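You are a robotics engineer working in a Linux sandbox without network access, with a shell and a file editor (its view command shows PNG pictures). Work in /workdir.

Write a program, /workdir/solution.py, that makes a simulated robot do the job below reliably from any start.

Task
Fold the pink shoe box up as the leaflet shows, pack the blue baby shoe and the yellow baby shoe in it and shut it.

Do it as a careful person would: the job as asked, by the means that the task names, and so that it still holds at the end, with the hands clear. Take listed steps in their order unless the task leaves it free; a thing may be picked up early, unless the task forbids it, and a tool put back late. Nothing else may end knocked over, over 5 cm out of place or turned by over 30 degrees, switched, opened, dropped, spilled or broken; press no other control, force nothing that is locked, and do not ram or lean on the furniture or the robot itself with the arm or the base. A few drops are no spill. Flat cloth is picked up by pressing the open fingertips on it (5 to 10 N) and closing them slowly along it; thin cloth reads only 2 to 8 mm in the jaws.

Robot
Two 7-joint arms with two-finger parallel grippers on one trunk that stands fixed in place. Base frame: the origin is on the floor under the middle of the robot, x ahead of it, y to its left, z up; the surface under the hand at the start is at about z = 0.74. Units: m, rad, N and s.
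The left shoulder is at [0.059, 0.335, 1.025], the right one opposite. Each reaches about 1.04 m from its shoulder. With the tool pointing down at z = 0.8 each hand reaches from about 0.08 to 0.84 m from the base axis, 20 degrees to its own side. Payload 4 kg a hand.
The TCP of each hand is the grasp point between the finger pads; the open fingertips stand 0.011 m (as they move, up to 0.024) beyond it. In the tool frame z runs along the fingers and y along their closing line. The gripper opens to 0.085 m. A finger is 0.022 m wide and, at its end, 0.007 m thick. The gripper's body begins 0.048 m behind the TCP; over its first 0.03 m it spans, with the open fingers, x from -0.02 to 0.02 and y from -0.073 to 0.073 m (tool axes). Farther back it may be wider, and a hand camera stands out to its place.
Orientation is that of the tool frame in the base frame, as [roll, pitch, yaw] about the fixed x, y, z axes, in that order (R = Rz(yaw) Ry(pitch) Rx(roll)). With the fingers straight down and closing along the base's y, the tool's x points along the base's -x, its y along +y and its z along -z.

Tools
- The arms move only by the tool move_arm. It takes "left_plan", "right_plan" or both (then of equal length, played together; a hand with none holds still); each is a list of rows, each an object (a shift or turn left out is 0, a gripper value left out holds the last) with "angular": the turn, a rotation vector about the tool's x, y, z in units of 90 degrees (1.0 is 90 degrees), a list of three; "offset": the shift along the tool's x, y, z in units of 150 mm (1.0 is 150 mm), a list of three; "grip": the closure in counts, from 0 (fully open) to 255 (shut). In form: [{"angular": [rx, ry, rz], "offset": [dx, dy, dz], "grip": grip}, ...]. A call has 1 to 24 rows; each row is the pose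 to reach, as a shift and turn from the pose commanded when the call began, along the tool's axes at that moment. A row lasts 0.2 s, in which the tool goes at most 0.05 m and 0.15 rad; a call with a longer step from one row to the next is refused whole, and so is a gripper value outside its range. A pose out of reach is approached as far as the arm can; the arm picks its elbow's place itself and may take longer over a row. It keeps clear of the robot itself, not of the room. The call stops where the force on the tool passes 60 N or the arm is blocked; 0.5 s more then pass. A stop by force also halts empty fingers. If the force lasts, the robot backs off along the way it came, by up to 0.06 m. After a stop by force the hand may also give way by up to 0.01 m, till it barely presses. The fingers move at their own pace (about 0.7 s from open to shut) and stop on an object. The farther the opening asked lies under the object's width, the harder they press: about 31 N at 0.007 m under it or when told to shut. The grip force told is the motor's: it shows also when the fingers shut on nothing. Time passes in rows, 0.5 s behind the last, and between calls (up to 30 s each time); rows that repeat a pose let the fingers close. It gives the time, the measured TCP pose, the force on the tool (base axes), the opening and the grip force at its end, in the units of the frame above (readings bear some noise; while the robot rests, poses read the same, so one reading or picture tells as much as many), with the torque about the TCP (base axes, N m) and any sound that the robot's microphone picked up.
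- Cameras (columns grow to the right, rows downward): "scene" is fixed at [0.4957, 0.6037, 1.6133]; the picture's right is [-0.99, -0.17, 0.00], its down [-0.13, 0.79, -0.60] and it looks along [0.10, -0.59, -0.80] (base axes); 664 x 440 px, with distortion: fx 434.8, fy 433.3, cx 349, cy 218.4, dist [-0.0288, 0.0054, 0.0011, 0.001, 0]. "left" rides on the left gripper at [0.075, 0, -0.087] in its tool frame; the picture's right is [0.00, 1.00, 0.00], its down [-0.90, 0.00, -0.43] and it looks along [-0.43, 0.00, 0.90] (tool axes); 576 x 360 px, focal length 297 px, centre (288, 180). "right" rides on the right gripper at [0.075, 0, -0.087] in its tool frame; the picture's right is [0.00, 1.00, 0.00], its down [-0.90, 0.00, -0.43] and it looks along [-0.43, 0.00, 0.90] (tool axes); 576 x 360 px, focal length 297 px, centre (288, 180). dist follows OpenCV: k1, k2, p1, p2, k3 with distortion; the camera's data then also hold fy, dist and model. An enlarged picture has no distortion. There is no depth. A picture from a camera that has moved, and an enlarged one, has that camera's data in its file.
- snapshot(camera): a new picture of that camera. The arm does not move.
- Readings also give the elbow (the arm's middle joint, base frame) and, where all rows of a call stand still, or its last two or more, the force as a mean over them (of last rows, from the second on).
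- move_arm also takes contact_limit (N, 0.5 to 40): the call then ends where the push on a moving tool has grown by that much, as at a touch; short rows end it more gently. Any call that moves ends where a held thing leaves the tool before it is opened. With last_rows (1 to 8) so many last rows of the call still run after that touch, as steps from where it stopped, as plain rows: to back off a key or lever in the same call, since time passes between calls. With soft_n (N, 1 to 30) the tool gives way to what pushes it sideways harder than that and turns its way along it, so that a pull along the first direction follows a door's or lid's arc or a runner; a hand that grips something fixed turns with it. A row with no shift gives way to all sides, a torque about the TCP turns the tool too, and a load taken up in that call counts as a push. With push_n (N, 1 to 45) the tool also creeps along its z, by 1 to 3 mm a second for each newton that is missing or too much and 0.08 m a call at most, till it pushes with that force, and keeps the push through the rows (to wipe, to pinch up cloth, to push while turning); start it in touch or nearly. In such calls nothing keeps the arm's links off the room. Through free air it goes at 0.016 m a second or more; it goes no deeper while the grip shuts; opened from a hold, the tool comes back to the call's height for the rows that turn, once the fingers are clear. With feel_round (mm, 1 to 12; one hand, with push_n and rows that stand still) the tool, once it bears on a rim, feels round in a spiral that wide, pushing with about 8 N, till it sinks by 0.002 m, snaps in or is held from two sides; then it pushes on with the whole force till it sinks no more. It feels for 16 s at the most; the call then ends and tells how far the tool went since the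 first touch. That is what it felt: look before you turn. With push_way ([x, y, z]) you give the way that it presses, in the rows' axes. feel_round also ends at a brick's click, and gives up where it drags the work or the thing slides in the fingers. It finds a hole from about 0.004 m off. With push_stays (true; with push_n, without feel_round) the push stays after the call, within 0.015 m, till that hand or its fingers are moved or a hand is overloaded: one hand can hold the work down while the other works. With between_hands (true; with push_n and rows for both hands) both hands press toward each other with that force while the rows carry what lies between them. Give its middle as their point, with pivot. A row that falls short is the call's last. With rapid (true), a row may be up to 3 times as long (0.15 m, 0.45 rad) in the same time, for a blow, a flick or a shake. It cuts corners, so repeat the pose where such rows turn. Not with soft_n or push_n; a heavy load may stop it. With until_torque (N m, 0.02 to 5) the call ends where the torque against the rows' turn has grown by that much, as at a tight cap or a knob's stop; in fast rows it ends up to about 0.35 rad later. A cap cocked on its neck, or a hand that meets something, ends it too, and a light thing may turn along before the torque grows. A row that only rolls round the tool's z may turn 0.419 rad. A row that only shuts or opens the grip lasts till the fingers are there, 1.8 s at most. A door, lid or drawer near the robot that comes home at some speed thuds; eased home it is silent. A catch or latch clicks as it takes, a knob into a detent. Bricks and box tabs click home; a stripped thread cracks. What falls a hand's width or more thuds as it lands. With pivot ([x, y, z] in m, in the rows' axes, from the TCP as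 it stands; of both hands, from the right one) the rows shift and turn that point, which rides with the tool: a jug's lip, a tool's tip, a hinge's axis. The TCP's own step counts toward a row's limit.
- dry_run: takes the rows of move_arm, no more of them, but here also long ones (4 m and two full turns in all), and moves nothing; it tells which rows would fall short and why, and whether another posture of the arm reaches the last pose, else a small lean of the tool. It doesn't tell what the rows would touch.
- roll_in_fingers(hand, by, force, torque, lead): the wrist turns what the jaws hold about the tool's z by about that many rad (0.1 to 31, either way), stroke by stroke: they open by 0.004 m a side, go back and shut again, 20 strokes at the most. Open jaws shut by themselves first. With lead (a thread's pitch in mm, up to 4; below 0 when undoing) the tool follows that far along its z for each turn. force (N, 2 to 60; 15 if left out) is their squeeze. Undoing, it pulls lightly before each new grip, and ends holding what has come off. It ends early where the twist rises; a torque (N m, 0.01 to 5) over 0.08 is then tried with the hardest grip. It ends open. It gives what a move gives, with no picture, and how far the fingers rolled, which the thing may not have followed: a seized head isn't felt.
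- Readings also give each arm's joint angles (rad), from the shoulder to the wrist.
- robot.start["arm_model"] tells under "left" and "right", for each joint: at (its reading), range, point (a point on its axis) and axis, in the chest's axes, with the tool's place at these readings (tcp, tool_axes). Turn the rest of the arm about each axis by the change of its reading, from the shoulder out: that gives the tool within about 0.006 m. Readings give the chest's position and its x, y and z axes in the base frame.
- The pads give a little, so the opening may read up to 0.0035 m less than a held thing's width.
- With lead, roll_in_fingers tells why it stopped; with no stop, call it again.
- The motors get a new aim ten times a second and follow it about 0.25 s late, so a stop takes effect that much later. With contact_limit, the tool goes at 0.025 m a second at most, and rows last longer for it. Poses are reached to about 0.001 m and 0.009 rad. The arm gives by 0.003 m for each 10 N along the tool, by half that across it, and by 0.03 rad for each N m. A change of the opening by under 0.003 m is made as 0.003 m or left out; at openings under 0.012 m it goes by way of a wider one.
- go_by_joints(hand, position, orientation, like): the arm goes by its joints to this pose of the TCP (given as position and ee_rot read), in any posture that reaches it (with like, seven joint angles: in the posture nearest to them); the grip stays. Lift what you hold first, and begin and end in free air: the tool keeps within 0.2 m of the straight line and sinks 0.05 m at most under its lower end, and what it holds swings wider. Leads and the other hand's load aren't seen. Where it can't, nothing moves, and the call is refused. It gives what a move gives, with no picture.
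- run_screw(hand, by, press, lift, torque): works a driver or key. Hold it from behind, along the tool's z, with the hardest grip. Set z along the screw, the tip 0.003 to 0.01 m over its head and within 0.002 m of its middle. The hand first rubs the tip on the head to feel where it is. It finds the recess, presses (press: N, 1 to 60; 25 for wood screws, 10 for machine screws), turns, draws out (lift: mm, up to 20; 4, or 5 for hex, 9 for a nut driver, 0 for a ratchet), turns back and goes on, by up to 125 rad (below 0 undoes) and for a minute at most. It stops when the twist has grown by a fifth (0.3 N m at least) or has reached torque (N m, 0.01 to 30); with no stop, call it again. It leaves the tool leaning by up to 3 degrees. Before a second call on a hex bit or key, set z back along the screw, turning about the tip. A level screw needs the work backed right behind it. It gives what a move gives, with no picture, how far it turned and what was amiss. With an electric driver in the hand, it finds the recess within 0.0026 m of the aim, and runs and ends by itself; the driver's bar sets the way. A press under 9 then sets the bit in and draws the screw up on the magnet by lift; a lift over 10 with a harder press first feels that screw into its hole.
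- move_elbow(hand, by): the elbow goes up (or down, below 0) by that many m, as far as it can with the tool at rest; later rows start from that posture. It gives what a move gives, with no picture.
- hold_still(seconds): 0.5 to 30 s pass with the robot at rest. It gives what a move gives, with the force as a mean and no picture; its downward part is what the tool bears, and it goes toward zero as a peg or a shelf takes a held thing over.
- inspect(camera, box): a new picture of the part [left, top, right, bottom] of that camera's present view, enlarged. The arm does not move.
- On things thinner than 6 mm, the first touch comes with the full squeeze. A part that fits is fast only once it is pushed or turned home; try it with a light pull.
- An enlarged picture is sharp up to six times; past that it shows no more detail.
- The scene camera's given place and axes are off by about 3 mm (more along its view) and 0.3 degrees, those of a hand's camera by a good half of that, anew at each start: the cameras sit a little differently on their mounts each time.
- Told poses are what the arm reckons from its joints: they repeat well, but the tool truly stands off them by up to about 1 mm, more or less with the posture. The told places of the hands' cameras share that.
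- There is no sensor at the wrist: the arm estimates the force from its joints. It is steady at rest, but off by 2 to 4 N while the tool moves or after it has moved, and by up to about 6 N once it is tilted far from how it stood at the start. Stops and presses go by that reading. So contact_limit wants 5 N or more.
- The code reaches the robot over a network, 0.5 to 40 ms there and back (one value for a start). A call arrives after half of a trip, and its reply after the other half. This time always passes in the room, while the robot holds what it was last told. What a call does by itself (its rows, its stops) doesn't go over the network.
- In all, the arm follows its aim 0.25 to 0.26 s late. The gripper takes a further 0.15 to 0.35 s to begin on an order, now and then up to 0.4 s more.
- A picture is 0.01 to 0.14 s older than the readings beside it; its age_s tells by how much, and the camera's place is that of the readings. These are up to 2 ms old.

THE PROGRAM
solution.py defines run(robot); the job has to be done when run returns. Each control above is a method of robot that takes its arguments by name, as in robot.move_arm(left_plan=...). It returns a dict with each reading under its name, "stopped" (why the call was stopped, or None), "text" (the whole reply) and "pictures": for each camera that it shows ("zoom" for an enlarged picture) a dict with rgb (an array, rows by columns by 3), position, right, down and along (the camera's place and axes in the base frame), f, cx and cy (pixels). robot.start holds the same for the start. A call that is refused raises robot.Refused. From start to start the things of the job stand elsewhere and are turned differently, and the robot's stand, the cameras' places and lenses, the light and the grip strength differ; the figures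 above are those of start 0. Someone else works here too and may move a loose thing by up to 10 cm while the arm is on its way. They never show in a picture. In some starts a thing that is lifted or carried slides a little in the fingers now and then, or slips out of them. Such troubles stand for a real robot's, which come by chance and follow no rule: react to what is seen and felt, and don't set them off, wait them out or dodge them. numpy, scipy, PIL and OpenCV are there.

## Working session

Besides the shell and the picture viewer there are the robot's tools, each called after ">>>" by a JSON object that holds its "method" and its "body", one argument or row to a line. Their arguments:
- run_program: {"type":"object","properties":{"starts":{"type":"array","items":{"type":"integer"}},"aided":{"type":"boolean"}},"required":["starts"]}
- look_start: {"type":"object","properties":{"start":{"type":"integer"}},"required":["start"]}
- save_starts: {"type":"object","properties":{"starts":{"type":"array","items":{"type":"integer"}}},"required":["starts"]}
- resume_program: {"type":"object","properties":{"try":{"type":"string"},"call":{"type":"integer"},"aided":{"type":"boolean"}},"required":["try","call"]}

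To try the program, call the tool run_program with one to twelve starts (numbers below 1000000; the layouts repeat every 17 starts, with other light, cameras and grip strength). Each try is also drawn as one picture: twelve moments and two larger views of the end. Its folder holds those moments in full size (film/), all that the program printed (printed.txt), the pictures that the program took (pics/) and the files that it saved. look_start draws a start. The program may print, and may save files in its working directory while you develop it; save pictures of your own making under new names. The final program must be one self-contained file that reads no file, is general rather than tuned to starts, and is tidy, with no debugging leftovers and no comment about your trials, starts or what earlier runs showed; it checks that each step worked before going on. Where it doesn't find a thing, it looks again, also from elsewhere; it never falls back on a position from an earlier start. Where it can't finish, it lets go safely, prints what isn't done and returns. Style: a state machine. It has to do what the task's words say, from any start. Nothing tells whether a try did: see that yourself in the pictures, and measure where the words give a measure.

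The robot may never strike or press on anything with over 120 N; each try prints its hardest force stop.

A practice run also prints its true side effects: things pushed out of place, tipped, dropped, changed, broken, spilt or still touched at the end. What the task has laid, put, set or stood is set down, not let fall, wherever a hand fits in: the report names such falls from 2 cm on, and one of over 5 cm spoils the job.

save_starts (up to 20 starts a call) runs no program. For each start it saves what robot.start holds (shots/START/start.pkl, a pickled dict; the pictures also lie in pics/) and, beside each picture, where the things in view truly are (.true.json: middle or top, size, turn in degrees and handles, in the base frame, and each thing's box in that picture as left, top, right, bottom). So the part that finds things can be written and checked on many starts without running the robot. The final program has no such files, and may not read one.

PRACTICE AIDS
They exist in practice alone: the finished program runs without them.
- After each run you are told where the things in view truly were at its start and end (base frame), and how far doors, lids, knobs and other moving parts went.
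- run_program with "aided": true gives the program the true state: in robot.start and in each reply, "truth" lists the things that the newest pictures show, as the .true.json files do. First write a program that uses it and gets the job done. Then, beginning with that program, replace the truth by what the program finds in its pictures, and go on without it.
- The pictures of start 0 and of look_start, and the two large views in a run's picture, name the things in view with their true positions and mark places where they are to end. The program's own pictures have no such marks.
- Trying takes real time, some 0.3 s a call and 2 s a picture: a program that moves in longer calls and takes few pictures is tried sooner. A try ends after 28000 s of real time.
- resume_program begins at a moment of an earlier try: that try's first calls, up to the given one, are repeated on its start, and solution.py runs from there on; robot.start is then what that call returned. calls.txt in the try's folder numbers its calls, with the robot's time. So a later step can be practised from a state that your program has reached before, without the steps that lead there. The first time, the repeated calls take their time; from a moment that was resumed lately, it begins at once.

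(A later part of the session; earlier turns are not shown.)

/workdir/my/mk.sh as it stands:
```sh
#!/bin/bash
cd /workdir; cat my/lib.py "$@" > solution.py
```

View /tmp/v.png

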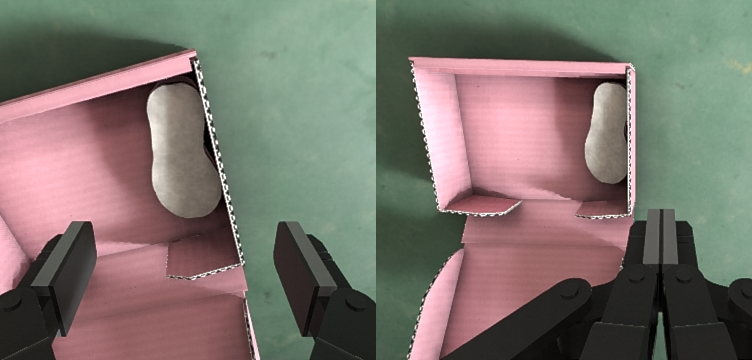

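```bash
cd /workdir; ls; wc -l src/*.py
```

```text
my
pics
runs
shots
solution.py
src
src_040
start0
  225 src/a_base.py
  348 src/b_vision.py
  291 src/c_steps.py
  399 src/d_job.py
   20 src/dev_collect.py
   65 src/dev_lib.py
   15 src/dev_pack.py
   58 src/dev_wrap.py
    8 src/r1.py
   19 src/t1.py
    4 src/x1.py
    4 src/x2.py
   19 src/x3.py
   41 src/x4.py
   23 src/xlib.py
   24 src/xlib2.py
 1563 total
```

```bash
cd /workdir; cat src/a_base.py; cat src/mk.sh
```

```text
"""Fold the pink shoe box, pack the two baby shoes in it and shut it.

Lengths are in mm and angles in degrees. The box frame has its origin on the
table under the middle of the box's floor: u runs toward the lid, v to the
left and w up. Paths are written for the left hand and mirrored for the right.

Card springs back, so each crease is bent well past the angle it is to keep.
"""
import re
from collections import Counter
from contextlib import suppress
from itertools import product

import cv2
import numpy as np
from scipy.spatial.transform import Rotation

HANDS = ('left', 'right')
SIGN = {'left': 1, 'right': -1}
OTHER = {'left': 'right', 'right': 'left'}
TABLE_Z = 740.0
FINGER = 10.6  # half the width of a finger
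EASY_POSTURE = (-8, 31, -55, 94, 19, 75, 129)  # joint angles with the elbow up and out

# The blank: where its creases and edges lie while it is flat.
SKIN = 1.5  # half the thickness of the card
FLOOR_U, FLOOR_V, SIDE_U = 74.1, 96.5, 70.7
WALL, SIDE, RIDGE, INNER = 53.0, 53.5, 7.0, 50.6
LID, LID_V, WING, FLAP = 138.0, 91.8, 45.2, 44.5
FRONT_END = -(FLOOR_U + WALL + RIDGE + INNER)
LID_START = FLOOR_U + WALL
LID_END = LID_START + LID


class Trouble(Exception):
    """A step did not go as planned and has to be tried again."""


def sin(angle):
    return np.sin(np.radians(angle))


def cos(angle):
    return np.cos(np.radians(angle))


def rotation(vector):
    return Rotation.from_rotvec(np.radians(vector)).as_matrix()


def wrap(angle, start=-180, period=360):
    return (angle - start) % period + start


class Frame:
    """A place on the table with a direction."""

    def __init__(self, x, y, yaw):
        self.origin = np.array([x, y, TABLE_Z])
        self.yaw = yaw
        self.axes = rotation([0, 0, yaw])

    def to_base(self, points):
        return np.asarray(points, float) @ self.axes.T + self.origin

    def to_local(self, points):
        return (np.asarray(points, float) - self.origin) @ self.axes

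    def toward(self, other, share):
        x, y, _ = self.origin + share * (other.origin - self.origin)
        return Frame(x, y, self.yaw + share * (other.yaw - self.yaw))

    def moved(self, u, v):
        return Frame(*self.to_base([u, v, 0])[:2], self.yaw)

    def distance(self, other):
        return np.linalg.norm(self.origin - other.origin)

    def pose(self, hand, tip, heading=180, lean=(0, 0), gap=0):
        """A hand's pose: fingertip x, y, z, heading, lean in x and y, gap.

        The heading is the side its camera is on, the lean the way its wrist
        is tipped, and the gap the opening of its fingers.
        """
        mirror = np.array([1, SIGN[hand], 1])
        lean_x, lean_y, _ = self.axes @ (mirror * [*lean, 0])
        heading = 180 + SIGN[hand] * (heading - 180) + self.yaw
        return np.array([*self.to_base(mirror * tip), heading, lean_x, lean_y, gap])

    def shifted(self, pose, shift):
        return pose + [*(self.axes @ shift), 0, 0, 0, 0]


# ------------------------------------------------------------------- the arms

def finger_reach(gap):
    """How far the fingertips stand beyond the TCP."""
    return np.sqrt(57.15 ** 2 - (gap / 2 - 5) ** 2) - 32.93


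def tool_frame(pose):
    axes = rotation([-pose[5], pose[4], 0]) @ rotation([0, 0, pose[3]]) @ np.diag([1, -1, -1])
    return pose[:3] - axes[:, 2] * finger_reach(pose[6]), axes


def raised(pose, height):
    return np.array([*pose[:2], max(pose[2], TABLE_Z + height), *pose[3:]])


class Arms:
    """Moves both hands through lists of poses and keeps their readings."""

    def __init__(self, robot):
        self.robot = robot
        self.reading = robot.start
        self.clicked = False
        self.aim = {}
        for hand in HANDS:
            self.aim[hand] = self.measured(hand, 180 + SIGN[hand] * 125, self.width(hand))

    def width(self, hand):
        return np.clip(self.reading[hand + '_grip_width'] * 1000, 0, 85)

    def measured(self, hand, near_heading, gap):
        axes = Rotation.from_euler('xyz', self.reading[hand + '_ee_rot']).as_matrix()
        tip = np.array(self.reading[hand + '_position']) * 1000 + axes[:, 2] * finger_reach(gap)
        up = -axes[:, 2]
        spread = max(np.hypot(up[0], up[1]), 1e-9)
        lean = up[:2] / spread * np.degrees(np.arctan2(spread, up[2]))
        side = rotation([-lean[1], lean[0], 0]).T @ axes[:, 0]
        heading = wrap(np.degrees(np.arctan2(side[1], side[0])), near_heading - 180)
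        return np.array([*tip, heading, *lean, gap])

    def actual(self, hand):
        return self.measured(hand, self.aim[hand][3], self.aim[hand][6])

    def give(self, hand):
        """How far the hand is pushed off the place it was sent to."""
        return (self.actual(hand) - self.aim[hand])[:3]

    def rows(self, paths, step, turn):
        """Cuts the paths into rows; the hands pass their n-th poses together."""
        rows = {hand: [] for hand in paths}
        here = {hand: self.aim[hand] for hand in paths}
        for index in range(max(map(len, paths.values()))):
            there = {hand: path[min(index, len(path) - 1)] for hand, path in paths.items()}
            count = 1
            for hand in paths:
                change = there[hand] - here[hand]
                tipping = np.hypot(change[4], change[5])
                count = max(count, (np.linalg.norm(change[:3]) + 0.42 * tipping) / step,
                            1.1 * np.hypot(change[3], tipping) / turn)
            count = int(np.ceil(count - 1e-6))
            for hand in paths:
                rows[hand] += list(np.linspace(here[hand], there[hand], count + 1)[1:])
            here = there
        return rows

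    def plan(self, hand, rows):
        start, start_axes = tool_frame(self.aim[hand])
        plan = []
        for pose in rows:
            place, axes = tool_frame(pose)
            turn = Rotation.from_matrix(start_axes.T @ axes).as_rotvec()
            plan.append({'offset': ((place - start) @ start_axes / 150).tolist(),
                         'angular': (turn / (np.pi / 2)).tolist(),
                         'grip': int(np.clip(round(255 - 3 * pose[6]), 0, 255))})
        return plan

    def move(self, paths, step=40, turn=8, touch=None, carrying=False):
        """Plays the paths at `step` mm and `turn` degrees a row at the most.

        With `touch` (N) it ends at a contact and then returns True.
        """
        rows = self.rows(paths, step, turn)
        while all(rows.values()):
            options = {hand + '_plan': self.plan(hand, part[:24]) for hand, part in rows.items()}
            if step > 48 or turn > 8.5:
                options['rapid'] = True
            if touch:
                options['contact_limit'] = touch
            self.note(self.robot.move_arm(**options))
            wanted = dict(self.aim)
            self.aim.update({hand: part[:24][-1] for hand, part in rows.items()})
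            stop, text = self.reading['stopped'], self.reading['text']
            if not stop and 'out of reach' not in text:
                rows = {hand: part[24:] for hand, part in rows.items()}
                continue
            self.aim.update({hand: self.actual(hand) for hand in HANDS if stop or f'{hand} hand out of reach' in text})
            if stop and 'left the tool' in stop and not carrying:
                done = int(re.search(r'stopped in row (\d+)', text).group(1)) - 1
                rest = {hand: rows[hand][done:] if hand in rows else [wanted[hand]] for hand in HANDS}
                rows = self.rows(rest, max(step, 20), turn)
            elif stop and touch and 'left the tool' not in stop:
                return True
            else:
                raise Trouble(stop or 'a pose is out of reach')
        return False

    def travel(self, goals, height):
        """Takes the hands over their goals, no lower than `height` on the way."""
        if any(self.aim[hand][2] < TABLE_Z + height - 5 for hand in goals):
            self.move({hand: [raised(self.aim[hand], height)] for hand in goals})
        self.move({hand: [raised(goal, height)] * 2 for hand, goal in goals.items()}, step=70, turn=20)

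    def settle(self, hand, slack):
        """Turning a hand drags its elbow round; this takes it out of the other arm's way again.

        It also brings a hand in free air exactly to its aim.
        """
        dragged = np.degrees(self.reading[hand + '_joint angles'][2]) - EASY_POSTURE[2]
        if abs(dragged) > slack or np.linalg.norm(self.give(hand)) > 2:
            place, axes = tool_frame(self.aim[hand])
            like = [*EASY_POSTURE[:6], EASY_POSTURE[6] - SIGN[hand] * (self.aim[hand][3] - 180)]
            with suppress(self.robot.Refused):
                self.note(self.robot.go_by_joints(
                    hand=hand, position=(place / 1000).tolist(), like=np.radians(like).tolist(),
                    orientation=Rotation.from_matrix(axes).as_euler('xyz').tolist()))

    def wait(self, seconds):
        self.note(self.robot.hold_still(seconds=seconds))

    def note(self, reading):
        self.reading = reading
        self.clicked |= bool(re.search(r'heard:.*click', reading['text']))
#!/bin/bash
cd /workdir/src; cat a_base.py b_vision.py c_steps.py d_job.py "$@" > ../solution.py; python3 -m pyflakes ../solution.py 2>/dev/null; python3 -c "import ast;ast.parse(open('/workdir/solution.py').read())"
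```

```bash
cd /workdir; cat src/b_vision.py
```

```text
# ------------------------------------------------------------ the box's shape

def flip(outline, u=1, v=1):
    return [(u * a, v * b) for a, b in outline]


def symmetric(half):
    return half + flip(half, v=-1)[::-1]


class Panel:
    """A piece of the blank. It folds up about the crease through its first corner."""

    def __init__(self, parent, outward, outline):
        self.parent = parent
        self.axis = np.cross([*outward, 0], [0, 0, 1])
        self.hinge = np.array([*outline[0], SKIN])
        self.outline = np.float32(outline)
        if cv2.contourArea(self.outline, True) < 0:
            self.outline = self.outline[::-1].copy()
        self.next = np.roll(self.outline, -1, 0)


def make_panels():
    ridge_end = -LID_START - RIDGE
    tab = [(FRONT_END, 71), (-188, 69), (-188, 38), (FRONT_END, 36)]
    ear = [(SIDE_U, 99.3), (130.7, 99.3), (130.7, 137.5), (111, 147.8), (SIDE_U, 147.8)]
    side = [(SIDE_U, FLOOR_V), (SIDE_U, FLOOR_V + SIDE), (-SIDE_U, FLOOR_V + SIDE), (-SIDE_U, FLOOR_V)]
    wing = [(134, LID_V), (136, 101), (142, 110), (152, 119), (167, 128), (183, 137), (242, 137), (259, LID_V)]
    panels = {
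        'floor': Panel(None, (1, 0), symmetric([(FLOOR_U, FLOOR_V), (-FLOOR_U, FLOOR_V)])),
        'front': Panel('floor', (-1, 0), symmetric([(-FLOOR_U, 97.8), (-LID_START, 97.8)])),
        'ridge': Panel('front', (-1, 0), symmetric([(-LID_START, 94), (ridge_end, 94)])),
        'inner': Panel('ridge', (-1, 0), symmetric([(ridge_end, 94), (FRONT_END, 91)] + tab)),
        'back': Panel('floor', (1, 0), symmetric([(FLOOR_U, 97.2), (LID_START, 97.2)])),
        'lid': Panel('back', (1, 0), symmetric([(LID_START, 93.2), (LID_END, 93.2)])),
        'flap': Panel('lid', (1, 0), symmetric([(LID_END, 88), (LID_END + FLAP, 76.2)]))}
    for hand, v in SIGN.items():
        panels[hand + ' side'] = Panel('floor', (0, v), flip(side, v=v))
        panels[hand + ' front ear'] = Panel(hand + ' side', (-1, 0), flip(ear, -1, v))
        panels[hand + ' back ear'] = Panel(hand + ' side', (1, 0), flip(ear, 1, v))
        panels[hand + ' wing'] = Panel('lid', (0, v), flip(wing, v=v))
    return panels


def make_faces():
    """Each panel's two faces and its edges, and whether they are pink: cut edges are not."""
    def level(points, w):
        return [(*point, w) for point in points]

    faces = []
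    for name, panel in PANELS.items():
        faces += [(name, level(panel.outline, 2 * SKIN), 1), (name, level(panel.outline[::-1], 0), 1)]
        for a, b in zip(panel.outline, panel.next):
            creased = any(cv2.pointPolygonTest(other.outline, ((a + b) / 2).tolist(), True) > -0.1
                          for other in PANELS.values() if other is not panel)
            faces.append((name, level([a, b], 0) + level([b, a], 2 * SKIN), int(creased)))
    for v in SIGN.values():
        slot = [(-68.7, 53.5 * v - 18.5), (-65, 53.5 * v - 18.5), (-65, 53.5 * v + 18.5), (-68.7, 53.5 * v + 18.5)]
        faces.append(('floor', level(slot, 2 * SKIN + 0.01), 0))
    return faces


PANELS = make_panels()
FACES = make_faces()
CORNERS = np.vstack([corners for _, corners, _ in FACES])
FACE_ENDS = np.cumsum([len(corners) for _, corners, _ in FACES])
CORNER_PANEL = np.array([list(PANELS).index(name) for name, corners, _ in FACES for _ in corners])
FACE_CORNERS = np.split(np.arange(len(CORNERS)), FACE_ENDS[:-1])
MARKS = [(a, b, share) for face, (_, corners, _) in zip(FACE_CORNERS, FACES) if np.ptp(CORNERS[face, 2]) == 0
         for a, b in zip(face, np.roll(face, -1))
         for length in [np.linalg.norm(CORNERS[a] - CORNERS[b])]
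         for share in np.arange(2.5, length - 2, 4) / length]
MARK_FROM, MARK_TO, MARK_SHARE = map(np.array, zip(*MARKS))


class Box:
    """Where the box stands and how far each crease is folded."""

    def __init__(self, frame, folds=()):
        self.frame = frame
        self.folds = dict(folds)

    def folded(self, folds):
        return Box(self.frame, {**self.folds, **folds})

    def corners(self):
        return self.place(CORNERS, CORNER_PANEL)

    def place(self, points, panels):
        """Where points of the flat blank are now; `panels` numbers the panel of each."""
        placed = {None: (self.frame.axes, self.frame.origin)}
        for name, panel in PANELS.items():
            axes, origin = placed[panel.parent]
            if name in self.folds:
                turn = rotation(panel.axis * self.folds[name])
                axes, origin = axes @ turn, origin + axes @ (panel.hinge - turn @ panel.hinge)
            placed[name] = axes, origin
        axes, origins = (np.array(part)[panels] for part in zip(*(placed[name] for name in PANELS)))
        return np.einsum('nij,nj->ni', axes, points) + origins


# --------------------------------------------------------------------- seeing

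TABLE_HUE = -0.23, -0.13  # log of red and of blue over green, in white light
ROUGH = 100  # from this doubt on, a shoe's place is only roughly known


def sample(image, pixels, outside=0):
    x, y = np.float32(pixels).reshape(-1, pixels.shape[-2], 2).transpose(2, 0, 1)
    return cv2.remap(image, x, y, cv2.INTER_LINEAR, borderValue=outside).reshape(pixels.shape[:-1])


def opened(mask, size):
    return cv2.morphologyEx(np.uint8(mask), cv2.MORPH_OPEN, np.ones((size, size))) > 0


class View:
    """A picture with its camera. `mount` is the camera's shift and turn off its told place."""

    def __init__(self, camera, picture, mount):
        self.camera, self.mount = camera, mount
        self.place = np.array(picture['position']) * 1000
        self.axes = np.array([picture['right'], picture['down'], picture['along']])
        self.focus = np.array([picture['f'], picture.get('fy', picture['f'])])
        self.centre = np.array([picture['cx'], picture['cy']]) - 0.5
        rgb = np.float32(picture['rgb'])
        if 'dist' in picture:
            lens = np.array([[self.focus[0], 0, self.centre[0]], [0, self.focus[1], self.centre[1]], [0, 0, 1]])
            rgb = cv2.undistort(rgb, lens, np.array(picture['dist']))
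        self.rgb = cv2.GaussianBlur(rgb, (0, 0), 0.7)
        red, green, blue = self.rgb.transpose(2, 0, 1)
        self.purple = red + blue - 2 * green
        warm, cool = np.log((red + 8) / (green + 8)), np.log((blue + 8) / (green + 8))
        greenish = (warm < -0.05) & (warm + cool < -0.15) & (green > 40)
        if greenish.sum() > 3000:
            warm += TABLE_HUE[0] - np.median(warm[greenish])
            cool += TABLE_HUE[1] - np.median(cool[greenish])
        self.pink = np.float32(np.clip((warm + cool) / 0.36, 0, 1) * np.clip(warm / 0.2, 0, 1))
        self.table = (warm + cool < -0.14) & (warm < -0.08)
        self.dyed = {'blue': (cool - warm > 0.27) & (cool > 0.07), 'yellow': (cool < -0.45) & (warm > 0)}
        self.plain = (self.pink < 0.5) & ~self.table
        self.evidence = np.float32(np.where(opened(self.plain, 7), 0, 2 * self.pink - 1))

    def project(self, points, mount=None):
        mount = self.mount if mount is None else mount
        local = (points - self.place) @ self.axes.T @ rotation(mount[3:]).T + mount[:3]
        return local[..., :2] / np.maximum(local[..., 2:], 10) * self.focus + self.centre

    def on_level(self, pixels, height):
        """Where the pixels' rays meet the level `height` over the table."""
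        axes = rotation(self.mount[3:]) @ self.axes
        place = self.place - self.mount[:3] @ axes
        rays = np.column_stack([(pixels - self.centre) / self.focus, np.ones(len(pixels))]) @ axes
        return place + rays * (TABLE_Z + height - place[2]) / np.minimum(rays[:, 2:], -1e-3)

    def draw(self, corners):
        """How pink each pixel would be with the box's corners at these places."""
        rows, columns = self.pink.shape
        image = np.zeros((2 * rows, 2 * columns), np.uint8)
        pixels = np.float32(2 * self.project(corners) + 0.5)
        for index in np.argsort([corners[face, 2].mean() for face in FACE_CORNERS]):
            outline = pixels[FACE_CORNERS[index]]
            if cv2.contourArea(outline, True) < 0:
                cv2.fillPoly(image, [np.int32(outline * 8)], 255 * FACES[index][2], shift=3)
        return np.float32(cv2.resize(image, (columns, rows), interpolation=cv2.INTER_AREA)) / 255

    def marks(self, corners, mount=None):
        """Points along the panels' outlines, as pixels."""
        return self.project(corners[MARK_FROM] + MARK_SHARE[:, None] * (corners[MARK_TO] - corners[MARK_FROM]), mount)

    def match_edges(self, corners, reach):
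        """Finds the pink's border beside each mark at which the drawn box has one.

        Returns those marks, their outward directions, and the border's distances.
        """
        pixels, drawn, ends = self.marks(corners), self.draw(corners), self.project(corners)
        outward = (ends[MARK_TO] - ends[MARK_FROM])[:, ::-1] * [-1, 1]
        outward /= np.linalg.norm(outward, axis=1, keepdims=True) + 1e-9
        outward[sample(drawn, pixels + outward) > sample(drawn, pixels - outward)] *= -1
        inside, outside = (sample(drawn, pixels + np.multiply.outer(steps, outward), np.nan)
                           for steps in ([-2.5, -1.2], [1.2, 2]))
        chosen = np.flatnonzero((inside.min(0) > 0.7) & (outside.max(0) < 0.3))
        if not chosen.size:
            return chosen, np.zeros((0, 2)), np.zeros(0)
        steps = np.arange(-reach - 2, reach + 2.1, 0.5)
        across = pixels[chosen] + np.multiply.outer(steps, outward[chosen])
        pink, purple = sample(self.pink, across, np.nan), sample(self.purple, across)
        fall = purple[2:-4] - purple[4:-2] + 0.5 * (purple[1:-5] - purple[5:-1])
        before, peak, after = fall[:-2], fall[1:-1], fall[2:]
        border = (peak > before) & (peak >= after) & (peak > 12) & (pink[:-8] > 0.6) & (pink[8:] < 0.5)
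        places = np.where(border, steps[4:-4, None] + 0.25 * (after - before) / (2 * peak - before - after + 1e-6), 99)
        nearest = places[np.abs(places).argmin(0), np.arange(chosen.size)]
        found = nearest < 99
        return chosen[found], outward[chosen[found]], nearest[found]

    def misfit(self, box):
        """The share of the box's picture that is plainly not where it should be."""
        drawn = self.draw(box.corners()) > 0.5
        _, patches = cv2.connectedComponents(np.uint8(self.pink > 0.5))
        card = np.isin(patches, patches[drawn]) & (patches > 0)
        wrong = opened(drawn & self.table | ~drawn & card, 6)
        return wrong.sum() / max(drawn.sum(), 10000)


def fit_box(views, box, calibrate=False):
    """Fits the box's place and folds to the edges in the views; if asked, the cameras' mounts too."""
    names, cameras = list(box.folds), sorted({view.camera for view in views}) if calibrate else []
    mounts = {view.camera: view.mount for view in views}
    values = np.concatenate([[*box.frame.origin[:2], box.frame.yaw, *box.folds.values()],
                             *(mounts[camera] for camera in cameras)])
    spread = np.array([5] * 3 + [1] * len(names) + [0.5, 0.5, 0.5, 0.05, 0.05, 0.05] * len(cameras))
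    first = np.concatenate([values[:3 + len(names)], np.zeros(6 * len(cameras))])

    def unpack(values):
        return (Box(Frame(*values[:3]), zip(names, values[3:])),
                {**mounts, **dict(zip(cameras, values[3 + len(names):].reshape(-1, 6)))})

    def offsets(values, matches):
        trial, trial_mounts = unpack(values)
        corners = trial.corners()
        return np.concatenate([(view.marks(corners, trial_mounts[view.camera])[chosen] * outward).sum(1)
                               for view, (chosen, outward, _) in zip(views, matches)])

    for reach in (14, 10, 7, 5, 3, 3, 3):
        matches = [view.match_edges(box.corners(), reach) for view in views]
        misses = np.concatenate([distances for _, _, distances in matches])
        here = offsets(values, matches)
        slopes = np.array([offsets(values + 0.01 * unit, matches) - here for unit in np.eye(len(values))]) / 0.01
        weighted = slopes / (1 + (3 * misses / reach) ** 2)
        values = values + np.linalg.solve(weighted @ slopes.T + np.diag(spread ** -2.0),
                                          weighted @ misses + (first - values) / spread ** 2)
        box, fitted = unpack(values)
        for view in views:
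            view.mount = fitted[view.camera]
    return box


def agreement(views, box):
    corners = box.corners()
    return sum((view.draw(corners) * view.evidence).sum() for view in views)


def find_fold(views, box, crease):
    """The box with that angle for one crease which looks most like the views."""
    now = box.folds[crease]
    trials = [box.folded({crease: angle}) for angle in np.arange(wrap(now, -30, 4), 150, 4)]
    return max(trials, key=lambda trial: agreement(views, trial) - abs(trial.folds[crease] - now))


def search_box(views, box):
    """Looks all over the table for the place where the box covers the most pink."""
    spots = np.array([(u, v, SKIN, number) for u in range(-180, 310, 20) for v in range(-140, 141, 20)
                      for number, panel in enumerate(PANELS.values())
                      if cv2.pointPolygonTest(panel.outline, (u, v), False) > 0])
    points = Box(Frame(0, 0, 0), box.folds).place(spots[:, :3], np.int32(spots[:, 3]))
    maps = [cv2.GaussianBlur(np.where(view.table, -1, view.pink), (0, 0), 3) for view in views]
    best, size = np.array([480.0, 0, 0]), np.array([240, 300, 90])
    for count in (33, 7, 7):
        steps = np.linspace(-1, 1, count)
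        places = np.array([(*(best[:2] + size[:2] * [x, y]), 0) for x in steps for y in steps])
        scores = np.array([sum(sample(image, view.project(points @ rotation([0, 0, yaw]).T + places[:, None])).sum(1)
                               for view, image in zip(views, maps)) for yaw in best[2] + size[2] * steps])
        turn, place = np.unravel_index(scores.argmax(), scores.shape)
        best = np.array([*places[place, :2], best[2] + size[2] * steps[turn]])
        size = 3 * size / (count - 1)
    return Box(Frame(*best), box.folds)


def refold(views, box, creases):
    for crease in 2 * list(creases):
        box = find_fold(views, box, crease)
    return box


def measure_box(views, guess, creases):
    return fit_box(views, refold(views, fit_box(views, guess), creases))


def is_seen(views, box):
    return max(view.misfit(box) for view in views) < 0.03 and agreement(views, box) > 20000


class Shoe(Frame):
    """A shoe's place; its length lies along u. `doubt` is how far its size was off."""

    def __init__(self, x, y, yaw, doubt=0):
        super().__init__(x, y, yaw)
        self.doubt = doubt

    def spine(self):
        return self.to_base([[u, 0, 0] for u in range(-30, 31, 10)])

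    def distance_to(self, points):
        return np.linalg.norm(points[:, None] - self.spine(), axis=2).min(1)


def measure_shoe(view, patch, height):
    """The shoe that a patch of the picture would be, as a list; empty if it is cut off or of the wrong size."""
    if not patch.any() or patch[[0, -1]].any() or patch[:, [0, -1]].any():
        return []
    points = view.on_level(np.argwhere(patch)[:, ::-1], height)[:, :2]
    axes = np.linalg.eigh(np.cov(points.T))[1]
    low, high = (points @ axes).min(0), (points @ axes).max(0)
    width, length = high - low
    yaw = np.degrees(np.arctan2(axes[1, 1], axes[0, 1]))
    shoe = Shoe(*(axes @ (low + high) / 2), yaw, np.hypot(width - 48, length - 105))
    return [shoe] if 28 < width < 85 and 75 < length < 145 else []


def patches_of(mask, least):
    _, labels, stats, _ = cv2.connectedComponentsWithStats(np.uint8(mask))
    return [labels == index for index in 1 + np.flatnonzero(stats[1:, cv2.CC_STAT_AREA] > least)]


def find_shoes(view, colour):
    """The patches like a shoe, partly in this colour and partly white."""
    dyed = opened(view.dyed[colour], 3)
    found = []
    for patch in patches_of(dyed, 80):
        white = view.plain & ~dyed & (view.rgb.min(2) > 0.6 * np.median(view.rgb[patch].max(1)))
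        joined = cv2.morphologyEx(np.uint8(dyed | white), cv2.MORPH_CLOSE, np.ones((3, 3)))
        _, parts = cv2.connectedComponents(np.uint8(opened(joined, 5)))
        whole = (parts == np.bincount(parts[patch]).argmax()) & (parts > 0)
        if 0.06 * whole.sum() < white[whole].sum() < 0.9 * whole.sum():
            found += measure_shoe(view, whole, 17)
    return found


def find_soles(view):
    """The white patches like the sole of a shoe that has tumbled over."""
    white = view.plain & ~view.dyed['blue'] & ~view.dyed['yellow']
    found = []
    for level in range(80, 210, 25):
        for patch in patches_of(opened(white & (view.rgb.min(2) > level), 7), 600):
            around = (cv2.dilate(np.uint8(patch), np.ones((17, 17))) > cv2.dilate(np.uint8(patch), np.ones((9, 9))))
            if view.plain[around].mean() < 0.4:
                found += [shoe for shoe in measure_shoe(view, patch, 24) if shoe.doubt < 14]
    return found


def find_glimpses(view, colour):
    """Rough places of patches in this colour: a shoe that leans on a wall shows no true outline."""
    places = [view.on_level(np.argwhere(patch)[:, ::-1], 45).mean(0)[:2]
              for patch in patches_of(opened(view.dyed[colour], 3), 300)]
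    return [Shoe(*place, 0, ROUGH + np.linalg.norm(place - view.place[:2])) for place in places]
```

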